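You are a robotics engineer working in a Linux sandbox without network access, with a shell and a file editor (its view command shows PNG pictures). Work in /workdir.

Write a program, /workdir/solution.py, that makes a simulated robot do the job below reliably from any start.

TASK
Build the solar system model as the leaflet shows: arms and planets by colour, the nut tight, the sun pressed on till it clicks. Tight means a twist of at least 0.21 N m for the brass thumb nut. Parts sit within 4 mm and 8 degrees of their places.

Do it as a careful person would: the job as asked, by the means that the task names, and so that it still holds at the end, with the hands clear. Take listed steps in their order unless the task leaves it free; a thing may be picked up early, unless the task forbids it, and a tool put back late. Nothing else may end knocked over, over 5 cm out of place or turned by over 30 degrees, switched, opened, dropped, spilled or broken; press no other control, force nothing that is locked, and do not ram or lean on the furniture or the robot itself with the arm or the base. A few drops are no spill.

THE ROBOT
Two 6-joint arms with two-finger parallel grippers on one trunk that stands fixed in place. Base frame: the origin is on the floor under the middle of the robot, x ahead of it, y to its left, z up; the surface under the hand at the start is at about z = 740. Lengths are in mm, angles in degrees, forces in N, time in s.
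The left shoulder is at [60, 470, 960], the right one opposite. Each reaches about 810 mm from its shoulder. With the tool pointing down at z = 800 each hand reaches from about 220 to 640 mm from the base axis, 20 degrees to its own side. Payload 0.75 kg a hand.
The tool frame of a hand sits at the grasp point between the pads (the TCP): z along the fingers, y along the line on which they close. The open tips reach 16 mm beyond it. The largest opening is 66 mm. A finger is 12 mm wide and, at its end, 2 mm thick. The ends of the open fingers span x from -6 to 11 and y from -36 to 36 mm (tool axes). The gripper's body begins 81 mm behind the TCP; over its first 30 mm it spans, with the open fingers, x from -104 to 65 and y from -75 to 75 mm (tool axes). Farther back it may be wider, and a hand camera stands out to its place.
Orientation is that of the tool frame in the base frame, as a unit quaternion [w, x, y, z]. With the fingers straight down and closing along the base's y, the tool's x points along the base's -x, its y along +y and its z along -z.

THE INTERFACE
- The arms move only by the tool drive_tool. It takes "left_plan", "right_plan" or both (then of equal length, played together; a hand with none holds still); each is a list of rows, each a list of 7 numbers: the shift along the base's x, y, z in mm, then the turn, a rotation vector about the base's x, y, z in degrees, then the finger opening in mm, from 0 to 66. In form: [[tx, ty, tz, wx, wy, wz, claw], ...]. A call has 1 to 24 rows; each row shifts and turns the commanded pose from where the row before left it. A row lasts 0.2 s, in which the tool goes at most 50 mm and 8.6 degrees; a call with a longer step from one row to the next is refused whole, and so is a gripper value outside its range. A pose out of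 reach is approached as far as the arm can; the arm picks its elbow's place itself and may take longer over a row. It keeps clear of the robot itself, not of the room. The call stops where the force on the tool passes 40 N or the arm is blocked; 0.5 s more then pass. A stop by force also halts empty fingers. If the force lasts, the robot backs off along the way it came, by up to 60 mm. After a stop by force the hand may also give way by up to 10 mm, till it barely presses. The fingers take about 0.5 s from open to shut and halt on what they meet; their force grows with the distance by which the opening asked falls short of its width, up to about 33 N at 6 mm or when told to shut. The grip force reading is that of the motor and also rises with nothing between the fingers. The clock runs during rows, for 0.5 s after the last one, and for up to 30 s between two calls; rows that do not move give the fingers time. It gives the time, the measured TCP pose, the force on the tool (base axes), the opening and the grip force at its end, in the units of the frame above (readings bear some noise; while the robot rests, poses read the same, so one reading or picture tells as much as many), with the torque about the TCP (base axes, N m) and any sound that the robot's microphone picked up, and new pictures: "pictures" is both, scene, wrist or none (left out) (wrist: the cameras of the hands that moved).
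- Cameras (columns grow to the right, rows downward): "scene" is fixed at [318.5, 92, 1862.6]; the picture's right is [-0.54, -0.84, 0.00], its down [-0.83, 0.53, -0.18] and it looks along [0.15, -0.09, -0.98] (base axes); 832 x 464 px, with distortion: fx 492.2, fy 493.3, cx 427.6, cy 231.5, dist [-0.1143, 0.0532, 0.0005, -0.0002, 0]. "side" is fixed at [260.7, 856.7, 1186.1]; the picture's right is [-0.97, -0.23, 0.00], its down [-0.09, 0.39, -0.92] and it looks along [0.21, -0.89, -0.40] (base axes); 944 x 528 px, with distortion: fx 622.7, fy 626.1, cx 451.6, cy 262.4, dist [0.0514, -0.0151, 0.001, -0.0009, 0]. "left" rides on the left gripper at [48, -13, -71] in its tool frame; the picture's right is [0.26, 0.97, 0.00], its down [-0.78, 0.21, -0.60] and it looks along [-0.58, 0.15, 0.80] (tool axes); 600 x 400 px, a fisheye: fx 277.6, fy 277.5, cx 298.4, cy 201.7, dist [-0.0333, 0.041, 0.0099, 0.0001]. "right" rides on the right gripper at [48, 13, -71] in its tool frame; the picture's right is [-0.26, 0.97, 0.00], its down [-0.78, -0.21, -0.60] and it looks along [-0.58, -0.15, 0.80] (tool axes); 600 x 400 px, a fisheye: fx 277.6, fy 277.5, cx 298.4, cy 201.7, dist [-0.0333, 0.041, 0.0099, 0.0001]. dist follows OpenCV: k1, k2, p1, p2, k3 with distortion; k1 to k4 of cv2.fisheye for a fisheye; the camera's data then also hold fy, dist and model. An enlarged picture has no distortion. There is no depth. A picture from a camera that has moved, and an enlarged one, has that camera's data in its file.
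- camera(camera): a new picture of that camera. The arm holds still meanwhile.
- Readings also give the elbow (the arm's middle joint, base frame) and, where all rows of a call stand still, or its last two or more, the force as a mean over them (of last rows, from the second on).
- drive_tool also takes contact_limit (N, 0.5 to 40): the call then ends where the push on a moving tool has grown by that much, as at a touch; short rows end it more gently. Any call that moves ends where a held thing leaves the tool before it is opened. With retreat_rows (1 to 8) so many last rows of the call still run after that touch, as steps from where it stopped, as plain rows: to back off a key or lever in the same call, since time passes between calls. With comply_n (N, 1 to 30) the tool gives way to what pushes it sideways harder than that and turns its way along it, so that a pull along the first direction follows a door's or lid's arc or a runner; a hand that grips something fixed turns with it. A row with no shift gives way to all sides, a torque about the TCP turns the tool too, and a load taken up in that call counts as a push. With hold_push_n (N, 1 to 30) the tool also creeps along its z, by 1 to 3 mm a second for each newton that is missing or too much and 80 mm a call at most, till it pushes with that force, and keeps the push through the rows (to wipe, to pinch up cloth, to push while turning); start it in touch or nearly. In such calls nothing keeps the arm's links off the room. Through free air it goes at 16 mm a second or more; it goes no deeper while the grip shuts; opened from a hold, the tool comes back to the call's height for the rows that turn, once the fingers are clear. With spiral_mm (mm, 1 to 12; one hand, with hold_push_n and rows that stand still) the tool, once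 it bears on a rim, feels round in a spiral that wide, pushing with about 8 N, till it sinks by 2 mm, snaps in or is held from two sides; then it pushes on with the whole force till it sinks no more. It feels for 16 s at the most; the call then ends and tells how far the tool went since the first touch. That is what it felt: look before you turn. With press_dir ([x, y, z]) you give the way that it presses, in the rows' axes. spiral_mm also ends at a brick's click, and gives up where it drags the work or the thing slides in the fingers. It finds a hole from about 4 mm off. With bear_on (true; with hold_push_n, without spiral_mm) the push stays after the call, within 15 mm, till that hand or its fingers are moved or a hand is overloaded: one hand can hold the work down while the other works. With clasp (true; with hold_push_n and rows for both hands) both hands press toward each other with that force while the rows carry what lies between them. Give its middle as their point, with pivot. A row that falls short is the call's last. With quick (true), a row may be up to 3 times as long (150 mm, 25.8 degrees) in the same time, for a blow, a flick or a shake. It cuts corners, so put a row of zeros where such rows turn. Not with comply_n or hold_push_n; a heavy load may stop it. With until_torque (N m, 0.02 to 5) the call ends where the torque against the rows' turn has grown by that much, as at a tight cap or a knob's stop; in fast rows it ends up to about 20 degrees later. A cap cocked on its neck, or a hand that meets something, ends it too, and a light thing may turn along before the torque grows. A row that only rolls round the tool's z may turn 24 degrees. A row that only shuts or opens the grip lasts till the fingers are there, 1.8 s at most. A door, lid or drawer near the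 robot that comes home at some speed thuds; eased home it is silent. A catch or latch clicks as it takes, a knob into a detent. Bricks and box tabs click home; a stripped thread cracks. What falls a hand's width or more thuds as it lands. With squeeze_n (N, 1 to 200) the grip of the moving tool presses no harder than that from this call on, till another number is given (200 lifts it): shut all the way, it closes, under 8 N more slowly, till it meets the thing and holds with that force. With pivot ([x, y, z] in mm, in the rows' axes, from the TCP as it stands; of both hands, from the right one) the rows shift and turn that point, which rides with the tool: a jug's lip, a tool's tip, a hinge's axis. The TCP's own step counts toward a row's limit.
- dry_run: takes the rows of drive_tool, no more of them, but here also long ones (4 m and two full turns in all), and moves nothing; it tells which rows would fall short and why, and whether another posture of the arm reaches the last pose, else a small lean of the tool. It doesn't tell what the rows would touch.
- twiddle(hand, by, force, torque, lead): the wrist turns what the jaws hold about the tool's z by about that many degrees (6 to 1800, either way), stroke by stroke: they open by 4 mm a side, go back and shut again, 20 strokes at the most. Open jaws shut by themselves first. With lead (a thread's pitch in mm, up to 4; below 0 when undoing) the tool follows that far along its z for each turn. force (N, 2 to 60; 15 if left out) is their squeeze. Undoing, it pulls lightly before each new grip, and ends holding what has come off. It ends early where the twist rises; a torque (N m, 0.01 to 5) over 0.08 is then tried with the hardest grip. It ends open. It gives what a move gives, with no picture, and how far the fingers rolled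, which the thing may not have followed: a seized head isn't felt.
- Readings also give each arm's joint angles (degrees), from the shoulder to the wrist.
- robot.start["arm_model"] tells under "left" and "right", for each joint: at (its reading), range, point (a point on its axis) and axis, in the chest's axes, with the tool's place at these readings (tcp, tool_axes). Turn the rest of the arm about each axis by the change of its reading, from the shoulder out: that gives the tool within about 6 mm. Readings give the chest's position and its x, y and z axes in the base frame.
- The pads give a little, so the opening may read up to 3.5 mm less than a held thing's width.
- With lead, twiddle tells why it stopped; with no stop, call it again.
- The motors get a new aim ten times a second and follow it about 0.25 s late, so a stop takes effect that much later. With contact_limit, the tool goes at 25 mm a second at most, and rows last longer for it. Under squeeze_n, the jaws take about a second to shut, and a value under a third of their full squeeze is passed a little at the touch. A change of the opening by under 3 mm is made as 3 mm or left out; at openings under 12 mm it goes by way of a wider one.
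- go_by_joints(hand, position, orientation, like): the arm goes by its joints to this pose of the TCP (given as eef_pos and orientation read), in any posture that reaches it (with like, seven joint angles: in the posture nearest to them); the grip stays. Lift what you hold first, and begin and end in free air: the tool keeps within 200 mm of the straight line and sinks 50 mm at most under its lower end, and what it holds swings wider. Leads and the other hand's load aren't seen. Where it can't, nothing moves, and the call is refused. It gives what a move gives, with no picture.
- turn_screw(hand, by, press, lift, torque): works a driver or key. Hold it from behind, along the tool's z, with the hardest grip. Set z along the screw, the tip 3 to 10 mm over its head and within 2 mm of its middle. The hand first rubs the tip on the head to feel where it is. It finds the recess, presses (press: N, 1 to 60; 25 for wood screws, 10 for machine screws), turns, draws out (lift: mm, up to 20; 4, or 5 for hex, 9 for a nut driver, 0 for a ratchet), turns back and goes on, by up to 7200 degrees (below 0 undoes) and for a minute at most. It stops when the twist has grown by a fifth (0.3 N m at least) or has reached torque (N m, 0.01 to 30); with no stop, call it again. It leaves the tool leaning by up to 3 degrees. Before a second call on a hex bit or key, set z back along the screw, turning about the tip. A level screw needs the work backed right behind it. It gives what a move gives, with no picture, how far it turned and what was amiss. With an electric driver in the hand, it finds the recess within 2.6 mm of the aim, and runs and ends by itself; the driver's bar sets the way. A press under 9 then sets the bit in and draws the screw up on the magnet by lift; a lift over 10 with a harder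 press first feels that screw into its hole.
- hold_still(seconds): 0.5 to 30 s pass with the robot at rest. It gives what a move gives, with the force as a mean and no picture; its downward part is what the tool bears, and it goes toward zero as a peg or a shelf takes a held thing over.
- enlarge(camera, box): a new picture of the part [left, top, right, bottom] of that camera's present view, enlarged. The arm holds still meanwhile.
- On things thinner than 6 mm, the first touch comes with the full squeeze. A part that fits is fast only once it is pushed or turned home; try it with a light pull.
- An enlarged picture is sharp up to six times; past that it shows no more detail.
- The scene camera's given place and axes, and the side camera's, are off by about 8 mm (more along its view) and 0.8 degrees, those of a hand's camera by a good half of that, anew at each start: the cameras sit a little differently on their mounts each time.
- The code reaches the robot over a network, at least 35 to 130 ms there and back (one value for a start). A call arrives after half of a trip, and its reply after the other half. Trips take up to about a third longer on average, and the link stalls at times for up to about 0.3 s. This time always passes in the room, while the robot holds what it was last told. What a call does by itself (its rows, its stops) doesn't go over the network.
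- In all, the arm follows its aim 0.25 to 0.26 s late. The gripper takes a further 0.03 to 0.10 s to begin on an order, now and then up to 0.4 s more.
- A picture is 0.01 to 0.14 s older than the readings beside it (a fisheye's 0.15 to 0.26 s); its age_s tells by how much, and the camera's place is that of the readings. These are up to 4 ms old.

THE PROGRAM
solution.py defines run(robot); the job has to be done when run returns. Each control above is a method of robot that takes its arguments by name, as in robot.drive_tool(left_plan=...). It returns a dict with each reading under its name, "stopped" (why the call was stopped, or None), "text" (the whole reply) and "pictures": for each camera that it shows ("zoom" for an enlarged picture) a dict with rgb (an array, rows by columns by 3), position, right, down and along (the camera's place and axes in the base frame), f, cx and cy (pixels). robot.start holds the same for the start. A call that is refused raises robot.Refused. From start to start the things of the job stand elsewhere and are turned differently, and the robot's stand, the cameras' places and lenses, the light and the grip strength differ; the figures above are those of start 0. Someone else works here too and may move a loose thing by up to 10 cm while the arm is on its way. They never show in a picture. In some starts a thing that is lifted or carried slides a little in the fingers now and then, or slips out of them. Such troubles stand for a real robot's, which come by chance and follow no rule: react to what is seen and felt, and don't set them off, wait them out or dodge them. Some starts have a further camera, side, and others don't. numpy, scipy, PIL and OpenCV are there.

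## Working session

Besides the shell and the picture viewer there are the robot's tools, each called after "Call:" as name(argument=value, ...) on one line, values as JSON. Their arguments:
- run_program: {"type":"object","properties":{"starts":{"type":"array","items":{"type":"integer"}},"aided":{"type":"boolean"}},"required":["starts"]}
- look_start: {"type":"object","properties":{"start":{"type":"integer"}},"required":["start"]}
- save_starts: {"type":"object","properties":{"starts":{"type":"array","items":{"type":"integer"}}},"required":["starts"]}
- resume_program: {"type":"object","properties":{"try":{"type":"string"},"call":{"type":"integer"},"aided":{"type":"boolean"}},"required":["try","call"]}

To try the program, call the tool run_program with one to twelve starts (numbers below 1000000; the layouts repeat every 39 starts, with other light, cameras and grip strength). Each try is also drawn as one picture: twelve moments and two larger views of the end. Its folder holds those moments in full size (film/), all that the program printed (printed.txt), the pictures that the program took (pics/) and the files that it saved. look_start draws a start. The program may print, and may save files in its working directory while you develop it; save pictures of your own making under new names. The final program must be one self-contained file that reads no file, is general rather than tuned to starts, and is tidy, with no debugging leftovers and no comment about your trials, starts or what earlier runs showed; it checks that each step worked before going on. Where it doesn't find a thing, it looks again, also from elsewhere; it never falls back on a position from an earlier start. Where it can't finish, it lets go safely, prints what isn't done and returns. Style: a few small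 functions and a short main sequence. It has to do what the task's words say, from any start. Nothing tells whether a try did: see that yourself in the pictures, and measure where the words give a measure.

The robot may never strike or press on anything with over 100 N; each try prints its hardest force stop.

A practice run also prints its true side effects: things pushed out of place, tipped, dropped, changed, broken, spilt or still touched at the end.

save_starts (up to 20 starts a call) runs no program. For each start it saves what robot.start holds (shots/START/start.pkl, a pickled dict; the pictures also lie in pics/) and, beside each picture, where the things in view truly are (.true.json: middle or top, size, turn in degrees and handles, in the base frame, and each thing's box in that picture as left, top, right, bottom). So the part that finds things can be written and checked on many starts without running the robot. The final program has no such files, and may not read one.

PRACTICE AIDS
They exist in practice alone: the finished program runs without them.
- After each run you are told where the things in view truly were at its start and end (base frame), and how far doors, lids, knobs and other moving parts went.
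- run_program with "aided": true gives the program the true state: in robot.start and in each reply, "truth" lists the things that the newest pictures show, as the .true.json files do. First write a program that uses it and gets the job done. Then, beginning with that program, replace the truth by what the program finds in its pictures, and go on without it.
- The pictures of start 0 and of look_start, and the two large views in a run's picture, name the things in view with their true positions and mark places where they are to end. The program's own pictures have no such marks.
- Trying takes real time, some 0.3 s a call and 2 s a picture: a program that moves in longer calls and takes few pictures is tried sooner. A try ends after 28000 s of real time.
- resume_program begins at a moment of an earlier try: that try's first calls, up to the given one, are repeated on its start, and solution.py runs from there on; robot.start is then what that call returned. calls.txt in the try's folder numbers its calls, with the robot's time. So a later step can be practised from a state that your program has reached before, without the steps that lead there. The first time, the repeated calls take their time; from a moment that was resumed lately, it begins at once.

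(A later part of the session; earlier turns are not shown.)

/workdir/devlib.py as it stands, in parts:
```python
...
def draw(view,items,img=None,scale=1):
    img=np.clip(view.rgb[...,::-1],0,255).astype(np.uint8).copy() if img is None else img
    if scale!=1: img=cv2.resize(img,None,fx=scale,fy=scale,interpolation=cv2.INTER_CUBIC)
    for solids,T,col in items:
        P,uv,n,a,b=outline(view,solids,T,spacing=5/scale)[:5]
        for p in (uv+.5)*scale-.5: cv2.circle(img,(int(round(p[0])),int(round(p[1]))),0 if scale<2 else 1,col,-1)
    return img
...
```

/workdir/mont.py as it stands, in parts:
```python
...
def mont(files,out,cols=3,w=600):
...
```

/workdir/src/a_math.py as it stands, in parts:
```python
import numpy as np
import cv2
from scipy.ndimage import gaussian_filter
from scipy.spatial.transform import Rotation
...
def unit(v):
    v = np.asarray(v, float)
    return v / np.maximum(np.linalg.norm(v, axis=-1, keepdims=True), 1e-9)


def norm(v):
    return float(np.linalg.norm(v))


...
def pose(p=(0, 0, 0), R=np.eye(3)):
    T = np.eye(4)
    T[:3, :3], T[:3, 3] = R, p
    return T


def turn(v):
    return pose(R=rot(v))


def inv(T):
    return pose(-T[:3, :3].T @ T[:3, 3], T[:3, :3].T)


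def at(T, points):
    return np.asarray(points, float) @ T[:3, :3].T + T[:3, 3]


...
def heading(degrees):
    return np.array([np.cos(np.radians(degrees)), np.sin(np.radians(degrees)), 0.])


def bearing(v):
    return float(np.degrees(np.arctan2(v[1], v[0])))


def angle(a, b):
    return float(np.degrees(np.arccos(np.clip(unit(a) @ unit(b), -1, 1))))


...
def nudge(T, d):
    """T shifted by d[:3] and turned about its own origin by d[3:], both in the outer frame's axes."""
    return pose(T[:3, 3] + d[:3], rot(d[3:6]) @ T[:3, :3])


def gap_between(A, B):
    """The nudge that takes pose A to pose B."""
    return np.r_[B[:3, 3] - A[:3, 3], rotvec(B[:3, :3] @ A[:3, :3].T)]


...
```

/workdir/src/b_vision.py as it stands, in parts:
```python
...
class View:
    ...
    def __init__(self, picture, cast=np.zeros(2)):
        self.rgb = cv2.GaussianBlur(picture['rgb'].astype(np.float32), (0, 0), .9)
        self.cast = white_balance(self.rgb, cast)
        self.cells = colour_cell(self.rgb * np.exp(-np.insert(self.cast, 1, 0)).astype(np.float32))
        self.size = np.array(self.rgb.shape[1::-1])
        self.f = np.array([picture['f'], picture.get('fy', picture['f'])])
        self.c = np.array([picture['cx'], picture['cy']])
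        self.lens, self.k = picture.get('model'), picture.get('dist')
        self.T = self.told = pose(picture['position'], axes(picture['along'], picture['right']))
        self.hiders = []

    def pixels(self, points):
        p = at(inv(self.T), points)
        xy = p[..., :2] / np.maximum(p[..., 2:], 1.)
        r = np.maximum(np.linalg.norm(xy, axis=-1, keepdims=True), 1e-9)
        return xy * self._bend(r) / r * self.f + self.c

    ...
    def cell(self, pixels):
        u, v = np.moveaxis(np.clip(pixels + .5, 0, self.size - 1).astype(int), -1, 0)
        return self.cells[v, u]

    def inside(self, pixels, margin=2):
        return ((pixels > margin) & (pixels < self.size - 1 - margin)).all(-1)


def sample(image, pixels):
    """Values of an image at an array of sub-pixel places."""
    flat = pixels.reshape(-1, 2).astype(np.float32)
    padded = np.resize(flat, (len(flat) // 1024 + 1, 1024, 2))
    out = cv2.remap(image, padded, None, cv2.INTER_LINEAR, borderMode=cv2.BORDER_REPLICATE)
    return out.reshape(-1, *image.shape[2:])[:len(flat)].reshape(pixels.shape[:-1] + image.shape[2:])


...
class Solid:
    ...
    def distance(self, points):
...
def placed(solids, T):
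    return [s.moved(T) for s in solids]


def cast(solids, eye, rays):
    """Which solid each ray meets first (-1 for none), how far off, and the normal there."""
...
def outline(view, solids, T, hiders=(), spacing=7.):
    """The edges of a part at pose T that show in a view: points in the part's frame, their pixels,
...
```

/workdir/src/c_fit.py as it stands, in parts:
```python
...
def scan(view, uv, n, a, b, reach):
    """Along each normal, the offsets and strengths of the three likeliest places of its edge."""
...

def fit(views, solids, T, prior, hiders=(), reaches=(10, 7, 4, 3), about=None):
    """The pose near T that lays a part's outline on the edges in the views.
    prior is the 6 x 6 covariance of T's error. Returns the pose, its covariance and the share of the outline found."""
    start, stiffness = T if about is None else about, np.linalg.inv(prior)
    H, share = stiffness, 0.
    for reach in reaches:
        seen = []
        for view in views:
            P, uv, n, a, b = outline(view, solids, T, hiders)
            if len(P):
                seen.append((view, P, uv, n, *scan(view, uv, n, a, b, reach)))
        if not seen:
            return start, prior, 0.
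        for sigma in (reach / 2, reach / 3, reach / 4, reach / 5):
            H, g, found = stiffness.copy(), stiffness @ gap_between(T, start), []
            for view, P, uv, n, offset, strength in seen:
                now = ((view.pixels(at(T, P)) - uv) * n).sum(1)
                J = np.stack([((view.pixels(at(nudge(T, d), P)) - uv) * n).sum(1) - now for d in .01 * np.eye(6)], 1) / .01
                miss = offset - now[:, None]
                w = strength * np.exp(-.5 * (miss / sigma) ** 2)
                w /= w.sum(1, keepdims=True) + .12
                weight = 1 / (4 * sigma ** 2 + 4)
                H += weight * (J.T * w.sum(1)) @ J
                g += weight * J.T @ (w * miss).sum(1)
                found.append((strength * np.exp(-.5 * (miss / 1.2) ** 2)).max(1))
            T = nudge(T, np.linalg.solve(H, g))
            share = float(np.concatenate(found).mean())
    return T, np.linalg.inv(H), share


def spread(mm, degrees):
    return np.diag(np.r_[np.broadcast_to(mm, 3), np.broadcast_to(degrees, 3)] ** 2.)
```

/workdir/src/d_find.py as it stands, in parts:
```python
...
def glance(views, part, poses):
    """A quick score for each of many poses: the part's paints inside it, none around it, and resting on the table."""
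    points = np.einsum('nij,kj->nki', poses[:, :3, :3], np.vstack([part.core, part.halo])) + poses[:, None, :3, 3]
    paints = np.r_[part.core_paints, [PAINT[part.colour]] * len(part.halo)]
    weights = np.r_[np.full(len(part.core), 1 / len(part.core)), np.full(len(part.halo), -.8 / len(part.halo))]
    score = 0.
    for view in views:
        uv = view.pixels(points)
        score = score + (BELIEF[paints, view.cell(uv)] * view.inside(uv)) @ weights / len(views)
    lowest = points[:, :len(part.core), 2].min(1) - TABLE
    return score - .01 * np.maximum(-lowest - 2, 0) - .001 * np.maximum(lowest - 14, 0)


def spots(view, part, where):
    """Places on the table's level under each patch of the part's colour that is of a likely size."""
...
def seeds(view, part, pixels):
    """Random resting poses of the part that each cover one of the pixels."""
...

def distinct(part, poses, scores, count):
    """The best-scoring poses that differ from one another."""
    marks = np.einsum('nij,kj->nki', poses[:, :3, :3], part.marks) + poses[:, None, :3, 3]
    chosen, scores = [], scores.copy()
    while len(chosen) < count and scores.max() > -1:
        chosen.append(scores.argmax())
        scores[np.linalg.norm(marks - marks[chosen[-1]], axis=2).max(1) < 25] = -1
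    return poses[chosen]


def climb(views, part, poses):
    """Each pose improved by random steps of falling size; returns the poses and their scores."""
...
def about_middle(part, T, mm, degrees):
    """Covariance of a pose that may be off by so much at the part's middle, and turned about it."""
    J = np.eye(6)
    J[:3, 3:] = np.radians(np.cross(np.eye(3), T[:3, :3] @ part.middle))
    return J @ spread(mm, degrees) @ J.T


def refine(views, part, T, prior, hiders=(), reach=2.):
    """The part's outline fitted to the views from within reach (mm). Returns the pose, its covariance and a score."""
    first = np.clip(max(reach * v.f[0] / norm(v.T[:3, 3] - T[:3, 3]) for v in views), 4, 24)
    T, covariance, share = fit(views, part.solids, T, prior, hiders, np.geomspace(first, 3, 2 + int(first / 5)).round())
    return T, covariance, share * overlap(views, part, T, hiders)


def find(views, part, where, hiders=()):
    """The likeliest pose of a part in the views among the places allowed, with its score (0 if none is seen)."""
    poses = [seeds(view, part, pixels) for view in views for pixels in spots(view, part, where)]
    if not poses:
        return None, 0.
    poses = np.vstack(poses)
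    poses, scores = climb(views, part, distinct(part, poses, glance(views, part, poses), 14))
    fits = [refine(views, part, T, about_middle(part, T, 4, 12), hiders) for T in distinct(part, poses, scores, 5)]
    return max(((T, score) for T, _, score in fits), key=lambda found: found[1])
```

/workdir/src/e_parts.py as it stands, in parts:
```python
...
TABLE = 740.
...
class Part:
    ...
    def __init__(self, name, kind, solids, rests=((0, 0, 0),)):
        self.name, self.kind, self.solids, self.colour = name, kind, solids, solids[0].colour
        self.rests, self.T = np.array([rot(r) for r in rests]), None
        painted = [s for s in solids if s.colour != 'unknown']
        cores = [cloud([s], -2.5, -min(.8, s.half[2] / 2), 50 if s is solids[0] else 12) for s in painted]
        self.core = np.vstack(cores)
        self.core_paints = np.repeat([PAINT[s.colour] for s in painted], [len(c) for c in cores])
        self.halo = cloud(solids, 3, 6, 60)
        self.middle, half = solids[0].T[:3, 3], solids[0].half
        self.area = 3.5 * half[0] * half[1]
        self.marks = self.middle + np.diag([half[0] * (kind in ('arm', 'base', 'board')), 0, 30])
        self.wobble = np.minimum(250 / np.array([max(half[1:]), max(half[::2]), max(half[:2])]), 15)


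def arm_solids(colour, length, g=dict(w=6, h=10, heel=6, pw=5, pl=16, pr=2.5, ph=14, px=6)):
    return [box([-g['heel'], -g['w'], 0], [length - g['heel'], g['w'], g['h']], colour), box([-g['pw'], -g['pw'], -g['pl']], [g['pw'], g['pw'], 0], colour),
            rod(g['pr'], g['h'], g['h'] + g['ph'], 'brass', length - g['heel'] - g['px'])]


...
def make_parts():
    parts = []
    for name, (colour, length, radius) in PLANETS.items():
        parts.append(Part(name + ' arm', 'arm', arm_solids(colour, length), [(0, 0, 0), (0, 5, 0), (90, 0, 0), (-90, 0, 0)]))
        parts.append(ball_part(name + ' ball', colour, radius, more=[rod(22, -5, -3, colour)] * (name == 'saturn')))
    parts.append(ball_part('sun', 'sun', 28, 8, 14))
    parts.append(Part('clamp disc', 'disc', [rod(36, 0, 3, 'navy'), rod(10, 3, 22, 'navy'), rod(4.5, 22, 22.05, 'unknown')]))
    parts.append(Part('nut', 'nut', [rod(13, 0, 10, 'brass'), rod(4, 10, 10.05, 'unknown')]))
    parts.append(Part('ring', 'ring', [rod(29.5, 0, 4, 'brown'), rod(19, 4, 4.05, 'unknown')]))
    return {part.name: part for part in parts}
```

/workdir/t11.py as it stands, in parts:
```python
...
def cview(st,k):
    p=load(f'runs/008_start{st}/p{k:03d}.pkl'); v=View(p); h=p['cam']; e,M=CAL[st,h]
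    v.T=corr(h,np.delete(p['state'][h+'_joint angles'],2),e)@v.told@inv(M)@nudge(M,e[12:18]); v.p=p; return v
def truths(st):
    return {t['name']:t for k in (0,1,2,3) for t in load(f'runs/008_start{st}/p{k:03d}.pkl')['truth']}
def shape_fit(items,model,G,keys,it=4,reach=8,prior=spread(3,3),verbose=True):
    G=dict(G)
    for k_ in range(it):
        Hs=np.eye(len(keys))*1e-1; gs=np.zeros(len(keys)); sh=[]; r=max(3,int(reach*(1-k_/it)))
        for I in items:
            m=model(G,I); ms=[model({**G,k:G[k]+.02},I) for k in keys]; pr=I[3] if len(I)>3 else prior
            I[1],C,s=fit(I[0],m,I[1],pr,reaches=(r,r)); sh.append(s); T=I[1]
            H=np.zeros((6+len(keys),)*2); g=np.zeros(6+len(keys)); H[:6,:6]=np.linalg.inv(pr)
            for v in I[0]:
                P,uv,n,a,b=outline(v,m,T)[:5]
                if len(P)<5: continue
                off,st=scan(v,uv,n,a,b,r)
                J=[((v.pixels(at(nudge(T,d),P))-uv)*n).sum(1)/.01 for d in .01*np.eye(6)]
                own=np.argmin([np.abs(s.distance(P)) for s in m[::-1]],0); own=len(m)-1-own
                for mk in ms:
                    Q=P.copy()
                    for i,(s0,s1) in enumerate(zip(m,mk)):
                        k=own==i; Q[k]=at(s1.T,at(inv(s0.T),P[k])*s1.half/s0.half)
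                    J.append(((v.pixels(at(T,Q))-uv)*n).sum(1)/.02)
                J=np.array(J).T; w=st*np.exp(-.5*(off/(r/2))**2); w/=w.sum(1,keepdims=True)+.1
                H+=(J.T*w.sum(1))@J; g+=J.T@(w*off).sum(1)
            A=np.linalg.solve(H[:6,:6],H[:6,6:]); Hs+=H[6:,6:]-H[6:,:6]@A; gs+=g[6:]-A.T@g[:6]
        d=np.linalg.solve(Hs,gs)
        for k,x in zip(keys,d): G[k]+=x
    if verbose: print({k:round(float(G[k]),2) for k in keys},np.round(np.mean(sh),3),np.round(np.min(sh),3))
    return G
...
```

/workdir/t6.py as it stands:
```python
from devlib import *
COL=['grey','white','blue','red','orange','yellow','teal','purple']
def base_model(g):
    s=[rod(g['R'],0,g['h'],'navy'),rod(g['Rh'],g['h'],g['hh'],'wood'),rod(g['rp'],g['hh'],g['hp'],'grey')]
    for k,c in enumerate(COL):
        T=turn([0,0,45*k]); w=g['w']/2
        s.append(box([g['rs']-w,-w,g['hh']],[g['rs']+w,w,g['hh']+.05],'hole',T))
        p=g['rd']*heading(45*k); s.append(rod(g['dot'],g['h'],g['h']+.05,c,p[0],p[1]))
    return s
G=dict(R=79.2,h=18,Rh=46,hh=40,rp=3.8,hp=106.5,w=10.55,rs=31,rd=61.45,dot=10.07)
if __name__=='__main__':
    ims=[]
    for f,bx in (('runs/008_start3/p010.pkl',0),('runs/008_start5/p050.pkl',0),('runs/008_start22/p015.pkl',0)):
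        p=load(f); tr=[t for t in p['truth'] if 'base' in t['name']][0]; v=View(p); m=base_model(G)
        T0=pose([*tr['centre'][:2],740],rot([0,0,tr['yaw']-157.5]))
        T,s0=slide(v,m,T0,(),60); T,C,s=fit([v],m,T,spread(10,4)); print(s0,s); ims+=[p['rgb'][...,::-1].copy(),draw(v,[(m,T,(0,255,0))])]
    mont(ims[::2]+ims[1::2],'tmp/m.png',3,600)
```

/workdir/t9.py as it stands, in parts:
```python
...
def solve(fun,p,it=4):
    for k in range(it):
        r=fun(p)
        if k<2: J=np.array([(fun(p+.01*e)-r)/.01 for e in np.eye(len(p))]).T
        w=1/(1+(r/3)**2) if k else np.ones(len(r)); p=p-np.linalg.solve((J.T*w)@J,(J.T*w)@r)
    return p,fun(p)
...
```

View /workdir/tmp/m.png

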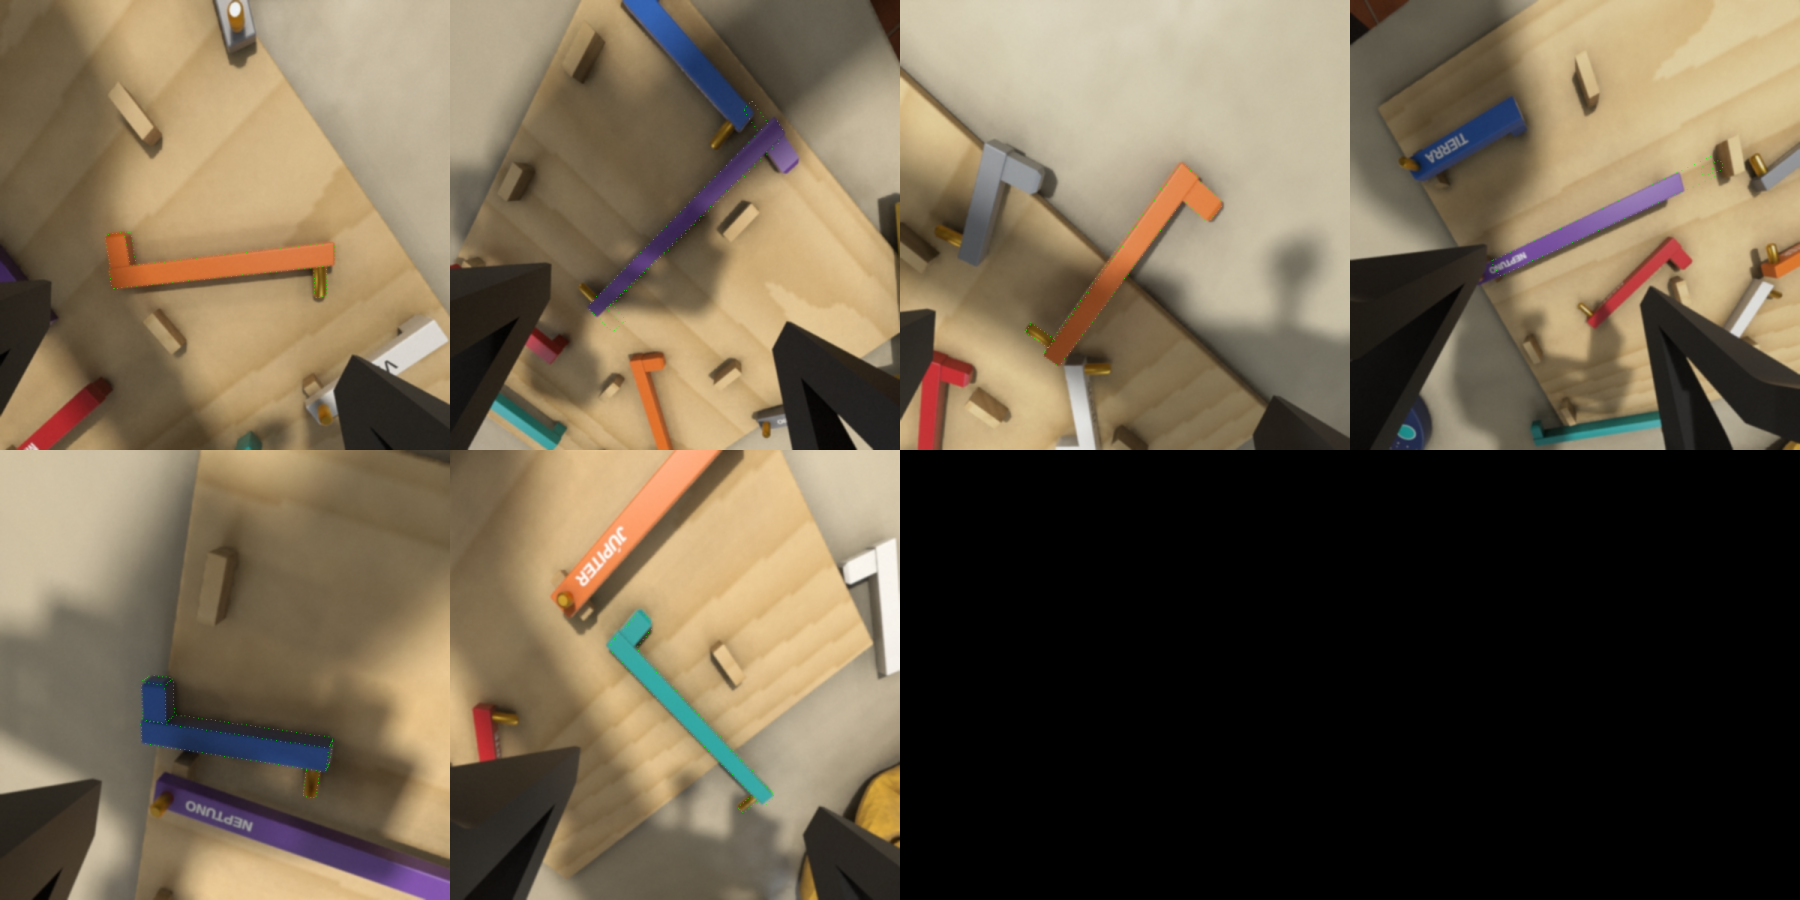

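```bash
cd /workdir && python3 - <<'E'
s=open('src/c_fit.py').read()
a=s.index('def fit('); b=s.index('def spread')
s=s[:a]+'''def matches(view, solids, T, hiders, reach):
    """A part's edges near pose T in a view: the offsets and strengths of the picture's edges beside them,
    and how each moves with a nudge of the pose and with a shift of the picture."""
    P, uv, n, a, b = outline(view, solids, T, hiders)
    moves = [((view.pixels(at(nudge(T, d), P)) - uv) * n).sum(1) / .01 for d in .01 * np.eye(6)]
    return (*scan(view, uv, n, a, b, reach), np.column_stack(moves), n)


def fit(views, solids, T, prior, hiders=(), reaches=(10, 7, 4, 3), about=None):
    """The pose near T that lays a part's outline on the edges in the views, each of which may be off by its slack.
    prior is the covariance of the pose about T. Returns the pose, its covariance, the share of the outline found,
    and the views as shifted."""
    about, size = T if about is None else about, 6 + 2 * len(views)
    slack = [view.slack * view.f[0] / norm(view.T[:3, 3] - T[:3, 3]) for view in views]
    stiffness = np.linalg.inv(block_diag(prior, np.diag(np.repeat(slack, 2) ** 2)))
    shift = np.zeros((len(views), 2))
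    for reach in reaches:
        seen = [matches(view.shifted(s), solids, T, hiders, reach) for view, s in zip(views, shift)]
        offset, strength, moves = (np.vstack([m[i] for m in seen]) for i in range(3))
        J, step = np.hstack([moves, block_diag(*[m[3] for m in seen])]), np.zeros(size)
        pull = stiffness @ np.r_[gap_between(T, about), -shift.ravel()]
        for sigma in np.maximum(reach / np.array([1.5, 2, 2, 3, 3, 4, 4]), 1):
            w = strength * np.exp(-.5 * ((offset - (J @ step)[:, None]) / sigma) ** 2)
            w /= (w.sum(1, keepdims=True) + .12) * (sigma ** 2 + 5)
            H = stiffness + (J.T * w.sum(1)) @ J
            step = np.linalg.solve(H, pull + J.T @ (w * offset).sum(1))
        T, shift = nudge(T, step), shift + step[6:].reshape(-1, 2)
    found = (strength * np.exp(-.5 * ((offset - (J @ step)[:, None]) / 1.5) ** 2)).max(1)
    return T, np.linalg.inv(H)[:6, :6], found.sum() / (len(found) + 3), [v.shifted(s) for v, s in zip(views, shift)]


'''+s[b:]
open('src/c_fit.py','w').write(s)
s=open('src/b_vision.py').read()
s=s.replace("        self.hiders = []\n","        self.hiders, self.slack = [], .7\n\n    def shifted(self, pixels):\n        view = copy.copy(self)\n        view.c = self.c + pixels\n        return view\n")
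s=s.replace("    flat = pixels.reshape(-1, 2).astype(np.float32)\n    padded = np.resize(flat, (len(flat) // 1024 + 1, 1024, 2))","    flat = pixels.reshape(-1, 2).astype(np.float32)\n    padded = np.pad(flat, ((0, 1024 - len(flat) % 1024), (0, 0))).reshape(-1, 1024, 2)")
open('src/b_vision.py','w').write(s)
s=open('src/a_math.py').read()
s=s.replace("import numpy as np\nimport cv2\n","import copy\n\nimport cv2\nimport numpy as np\nfrom scipy.linalg import block_diag\n")
open('src/a_math.py','w').write(s)
s=open('src/d_find.py').read()
s=s.replace("T, covariance, share = fit(","T, covariance, share, views = fit(")
open('src/d_find.py','w').write(s)
s=open('src/e_parts.py').read()
s=s.replace("g=dict(w=6, h=10, heel=6, pw=5, pl=16, pr=2.5, ph=14, px=6)","g=dict(w=5.85, h=9.8, heel=5.8, pw=5, pl=15, pr=2.75, ph=13.7, px=5.8)").replace("arm_solids(colour, length), [","arm_solids(colour, length - .4), [")
open('src/e_parts.py','w').write(s)
s=open('t11.py').read()
s=s.replace("I[1],C,s=fit(I[0],m,I[1],pr,reaches=(r,r))","I[1],C,s,VS=fit(I[0],m,I[1],pr,reaches=(r+3,r,r))").replace("for v in I[0]:\n                P,uv","for v in VS:\n                P,uv")
open('t11.py','w').write(s)
E
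time ./py t11.py
```

```text
3 mer 0.07 t114/6 [ 2.7 -0.3  4.8]; ven 0.35 t17/0 [  8.4  -5.6 -11.2]; ear 0.68 t90/90 [ 2.   0.9 -0.7]; mar 0.24 t22/0 [ 4.7  6.2 -4.8]; jup 0.32 t107/90 [ 4.4 -1.1 -3.5]; sat 0.43 t90/90 [ 3.   0.6 -2.1]; ura 0.53 t0/0 [ 2.8 -1.5 -2.2]; nep 0.25 t86/90 [ 3.9 -0.7  2.2]
5 mer 0.29 t97/90 [ 1.6  0.  -3.2]; ven 0.38 t80/90 [ 0.8  0.7 -1.9]; ear 0.44 t1/0 [ 0.3  0.4 -1.9]; mar 0.27 t89/90 [-1.   1.5  0.3]; jup 0.55 t90/89 [ 0.3  0.3 -3.1]; sat 0.45 t81/81 [ 0.7  0.6 -3. ]; ura 0.21 t95/90 [ 7.7 24.5 -3. ]; nep 0.46 t1/0 [ 1.   0.6 -4.4]
22 mer 0.22 t93/90 [ 1.9  0.3 -1.6]; ven 0.25 t5/5 [ 3.1 -1.6 -2. ]; ear 0.50 t91/90 [ 0.9  1.  -1.1]; mar 0.70 t12/12 [-0.4 -2.   2.7]; jup 0.25 t140/90 [ 3.5 -2.9 -5.6]; sat 0.33 t5/2 [2.9 1.  5.3]; ura 0.23 t134/2 [ 1.  -1.8 -0.4]; nep 0.28 t64/82 [ 3.  -1.7 -0.2]
27 mer 0.05 t1/0 [-10.8   1.1   2.7]; ven 0.29 t90/90 [-1.6 -0.7 -2.7]; ear 0.42 t90/90 [-1.  -0.9 -1.8]; mar 0.18 t84/90 [-0.5 -0.3 -0.4]; jup 0.37 t6/0 [-2.  -0.2  0.1]; sat 0.33 t14/90 [-1.1 -0.4 -2.2]; ura 0.30 t10/90 [ 0.2 -1.8 -2.1]; nep 0.43 t0/0 [-1.1 -0.6 -2.2]
{'w': 5.86, 'h': 9.7, 'heel': 5.87, 'pw': 5.02, 'pl': 14.9, 'pr': 2.83, 'ph': 13.59, 'px': 5.73, 'dl': -0.57} 0.562 0.389
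real	0m17.040s
user	0m16.675s
sys	0m0.404s
```

```bash
cd /workdir && cat > t12.py <<'E'
from t11 import *
parts=make_parts(); ims=[]
for st,n in ((3,'mercury'),(3,'jupiter'),(22,'jupiter'),(22,'uranus'),(27,'saturn'),(27,'uranus')):
    tr=truths(st); i=list(PLANETS).index(n)
    P=parts[n+' arm']; t=tr[n+' arm']; vs=[cview(st,28+2*i+k) for k in (0,1)]
    where=lambda p:np.linalg.norm(p[:,:2]-t['centre'][:2],axis=1)<80
    poses=np.vstack([seeds(view,P,pixels) for view in vs for pixels in spots(view,P,where)])
    ps,sc=climb(vs,P,distinct(P,poses,glance(vs,P,poses),14)); o=np.argsort(-sc)
    print(st,n,t['tilt'],t['yaw'],len(poses),[(round(sc[k],2),round(angle(ps[k][:3,2],Z)),round(bearing(ps[k][:3,0]))) for k in o[:9]])
    T,s=find(vs,P,where)
    ims+=[draw(v,[(P.solids,T,(0,255,0))]) for v in vs]
    v=vs[0]; ims.append(cv2.cvtColor((BELIEF[PAINT[P.colour]][v.cells]*255).astype(np.uint8),cv2.COLOR_GRAY2BGR))
mont(ims,'tmp/m.png',6,300)
E
time ./py t12.py | sed 's/np.float64//g'
```

```text
3 mercury 6 -15.0 1200 [((0.56), 17, -14), ((0.49), 62, 163), ((0.46), 19, 166), ((0.46), 156, -11), ((0.43), 107, -21), ((0.34), 54, 159), ((0.32), 16, 149), ((0.31), 22, 4), ((0.3), 114, 5)]
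3 jupiter 90 62.0 1200 [((0.72), 90, 61), ((0.58), 24, 59), ((0.56), 24, 61), ((0.53), 4, -116), ((0.52), 51, 62), ((0.51), 11, 61), ((0.44), 108, -120), ((0.42), 75, 66), ((0.41), 8, 66)]
22 jupiter 90 -153.0 1200 [((0.56), 62, -152), ((0.54), 33, 29), ((0.51), 107, -157), ((0.49), 60, 32), ((0.44), 73, 39), ((0.42), 9, -143), ((0.42), 1, -154), ((0.41), 43, 28), ((0.4), 66, -152)]
22 uranus 2 136.0 1200 [((0.53), 45, -44), ((0.53), 20, 137), ((0.49), 22, -42), ((0.46), 69, -42), ((0.46), 31, -42), ((0.41), 128, 137), ((0.4), 16, 136), ((0.37), 10, 136), ((0.35), 68, 131)]
27 saturn 90 144.0 1800 [((0.57), 136, -39), ((0.55), 10, 141), ((0.53), 13, 144), ((0.52), 77, -33), ((0.47), 130, -38), ((0.47), 54, -36), ((0.47), 8, -39), ((0.44), 52, 139), ((0.44), 17, 140)]
27 uranus 90 4.0 1200 [((0.57), 3, 2), ((0.57), 126, 3), ((0.52), 5, -175), ((0.5), 160, -174), ((0.5), 3, -176), ((0.49), 20, 6), ((0.48), 139, -178), ((0.48), 10, -177), ((0.47), 45, 6)]
real	0m4.659s
user	0m4.467s
sys	0m0.184s
```

View /workdir/tmp/m.png

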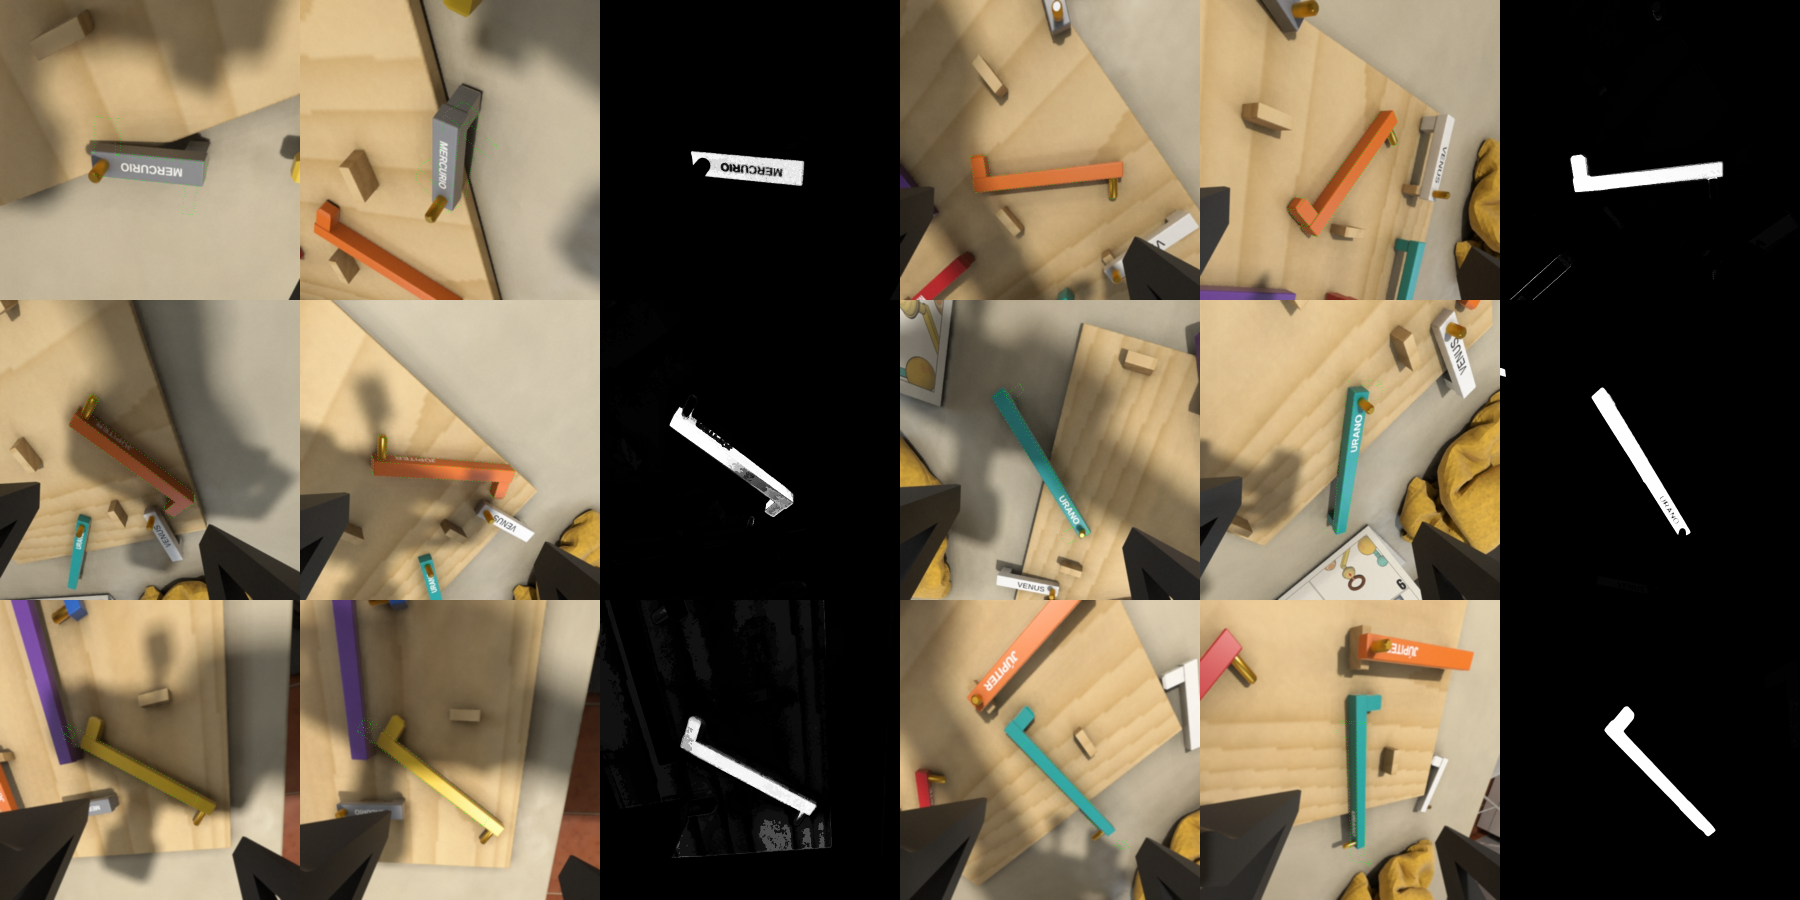

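```bash
cd /workdir && python3 - <<'E'
s=open('src/d_find.py').read()
a=s.index('def find(')
s=s[:a]+'''def variants(views, part, T, hiders):
    """The likeliest poses that leave the part's main solid where it is, told by its lesser solids."""
    poses = T @ pose(part.middle) @ part.spins @ pose(-part.middle)
    lesser = part.solids[0].distance(part.core) > 1
    points = (np.einsum('nij,kj->nki', poses[:, :3, :3], part.core[lesser]) + poses[:, None, :3, 3]).reshape(-1, 3)
    paints, scores = np.tile(part.core_paints[lesser], len(poses)), -.3 * np.maximum(TABLE - 3 - points[:, 2], 0)
    for view in views:
        eye, uv = view.T[:3, 3], view.pixels(points)
        first, depth, _ = cast(placed(part.solids[:1], T) + list(hiders) + view.hiders, eye, unit(points - eye))
        shows = (depth > np.linalg.norm(points - eye, axis=1)) & ((first != 0) | (paints != PAINT[part.colour]))
        scores += (BELIEF[paints, view.cell(uv)] - .35) * shows * view.inside(uv)
    scores = scores.reshape(len(poses), -1).sum(1) / (20 * len(views)) + .03 * poses[:, 2, 2]
    return distinct(part, poses, np.maximum(scores, -.99), 3)


def find(views, part, where, hiders=()):
    """The likeliest pose of a part in the views among the places allowed, with its score (0 if none is seen)."""
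    poses = [seeds(view, part, pixels) for view in views for pixels in spots(view, part, where)]
    if not poses:
        return None, 0.
    poses = np.vstack(poses)
    poses, scores = climb(views, part, distinct(part, poses, glance(views, part, poses), 10, 25))
    guesses = []
    for T in distinct(part, poses, scores, 2, 25):
        T = fit(views, part.solids[:1], T, about_middle(part, T, 4, 12), hiders, reaches(views, T, 3.))[0]
        guesses += list(variants(views, part, T, hiders))
    fits = [refine(views, part, T, about_middle(part, T, 3, 15), hiders) for T in guesses]
    T, _, score = max(fits, key=lambda found: found[2])
    return T, score
'''
s=s.replace('''    first = np.clip(max(reach * v.f[0] / norm(v.T[:3, 3] - T[:3, 3]) for v in views), 4, 24)
    T, covariance, share, views = fit(views, part.solids, T, prior, hiders, np.geomspace(first, 3, 2 + int(first / 5)).round())
''','''    T, covariance, share, views = fit(views, part.solids, T, prior, hiders, reaches(views, T, reach))
''').replace('''def refine(''','''def reaches(views, T, mm):
    """How many pixels far to look for edges in each round of a fit that may begin so many mm off."""
    first = np.clip(max(mm * v.f[0] / norm(v.T[:3, 3] - T[:3, 3]) for v in views), 4, 24)
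    return np.geomspace(first, 3, 3 + int(first / 6)).round()


def refine(''').replace("def distinct(part, poses, scores, count):","def distinct(part, poses, scores, count, apart=15):").replace(".max(1) < 25]",".max(1) < apart]")
s=s.replace("-.8 / len(part.halo)","-.5 / len(part.halo)")
open('src/d_find.py','w').write(s)
s=open('src/e_parts.py').read()
s=s.replace("        self.wobble =","""        self.spins = np.array([turn(flip * Z) @ turn(roll * X) for flip in (0, 180) for roll in range(0, 360, 15)] if kind == 'arm' else
                              [turn(tilt * heading(way)) for tilt in range(0, 180, 12) for way in np.arange(0, 360, 12 / np.sin(np.radians(tilt + .1)))] if kind == 'ball' else [np.eye(4)])
        self.wobble =""")
open('src/e_parts.py','w').write(s)
E
time ./py t11.py
```

```text
3 mer 0.10 t14/6 [1.6 2.4 1.2]; ven 0.40 t17/0 [  8.6  -5.6 -13.3]; ear 0.67 t91/90 [ 1.9  1.  -0.2]; mar 0.31 t157/0 [ 6.1  0.9 -5.8]; jup 0.71 t89/90 [ 2.8 -0.5 -1.9]; sat 0.45 t92/90 [ 3.1  0.6 -2.1]; ura 0.53 t0/0 [ 2.8 -1.6 -2.3]; nep 0.59 t91/90 [ 2.6  0.7 -1.9]
5 mer 0.31 t93/90 [ 1.2 -0.1 -2.7]; ven 0.33 t90/90 [ 0.1  0.1 -1.9]; ear 0.67 t167/0 [ 1.8 -0.4 -3.3]; mar 0.43 t89/90 [-0.  -0.4 -2. ]; jup 0.55 t90/89 [ 0.3  0.3 -3.3]; sat 0.44 t81/81 [ 0.7  0.6 -3.1]; ura 0.55 t86/90 [ 0.4  0.1 -1.3]; nep 0.55 t1/0 [ 0.6 -0.3 -2. ]
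22 mer 0.24 t95/90 [ 1.8  0.4 -1.6]; ven 0.30 t5/5 [ 2.6 -0.9 -2.7]; ear 0.49 t91/90 [ 0.9  1.  -1.3]; mar 0.75 t13/12 [ 0.1 -1.1 -0.2]; jup 0.52 t90/90 [ 2.9 -1.7 -3. ]; sat 0.47 t2/2 [ 2.9  1.  -4. ]; ura 0.54 t3/2 [ 1.7 -1.6 -2.4]; nep 0.30 t81/82 [ 1.3 -1.  -2.1]
27 mer 0.09 t27/0 [-2.8 -3.1  3.2]; ven 0.29 t90/90 [-1.5 -0.7 -2.8]; ear 0.43 t90/90 [-1.  -0.9 -1.9]; mar 0.33 t85/90 [-0.7 -0.1 -1.6]; jup 0.61 t2/0 [-2.1 -1.  -0.4]; sat 0.39 t90/90 [-1.9 -1.1 -2.4]; ura 0.53 t85/90 [-0.8 -0.  -2.7]; nep 0.43 t0/0 [-1.1 -0.8 -2.2]
{'w': 5.87, 'h': 9.65, 'heel': 5.81, 'pw': 5.0, 'pl': 15.06, 'pr': 2.81, 'ph': 13.51, 'px': 5.8, 'dl': -0.5} 0.591 0.388
real	0m19.950s
user	0m19.393s
sys	0m0.539s
```

```bash
cd /workdir && cat > t13.py <<'E'
from t11 import *
parts=make_parts(); ims=[]
for st in (3,5,22,27):
  for n in ('mercury','venus'):
    tr=truths(st); i=list(PLANETS).index(n)
    P=parts[n+' arm']; t=tr[n+' arm']; vs=[cview(st,28+2*i+k) for k in (1,)]
    for v in vs:
        ims+=[v.p['rgb'][120:480,120:480,::-1].copy(),cv2.cvtColor((BELIEF[PAINT[P.colour]][v.cells]*255).astype(np.uint8),cv2.COLOR_GRAY2BGR)[120:480,120:480]]
mont(ims,'tmp/m.png',4,360)
E
time ./py t13.py
```

```text
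real	0m1.279s
user	0m1.178s
sys	0m0.101s
```

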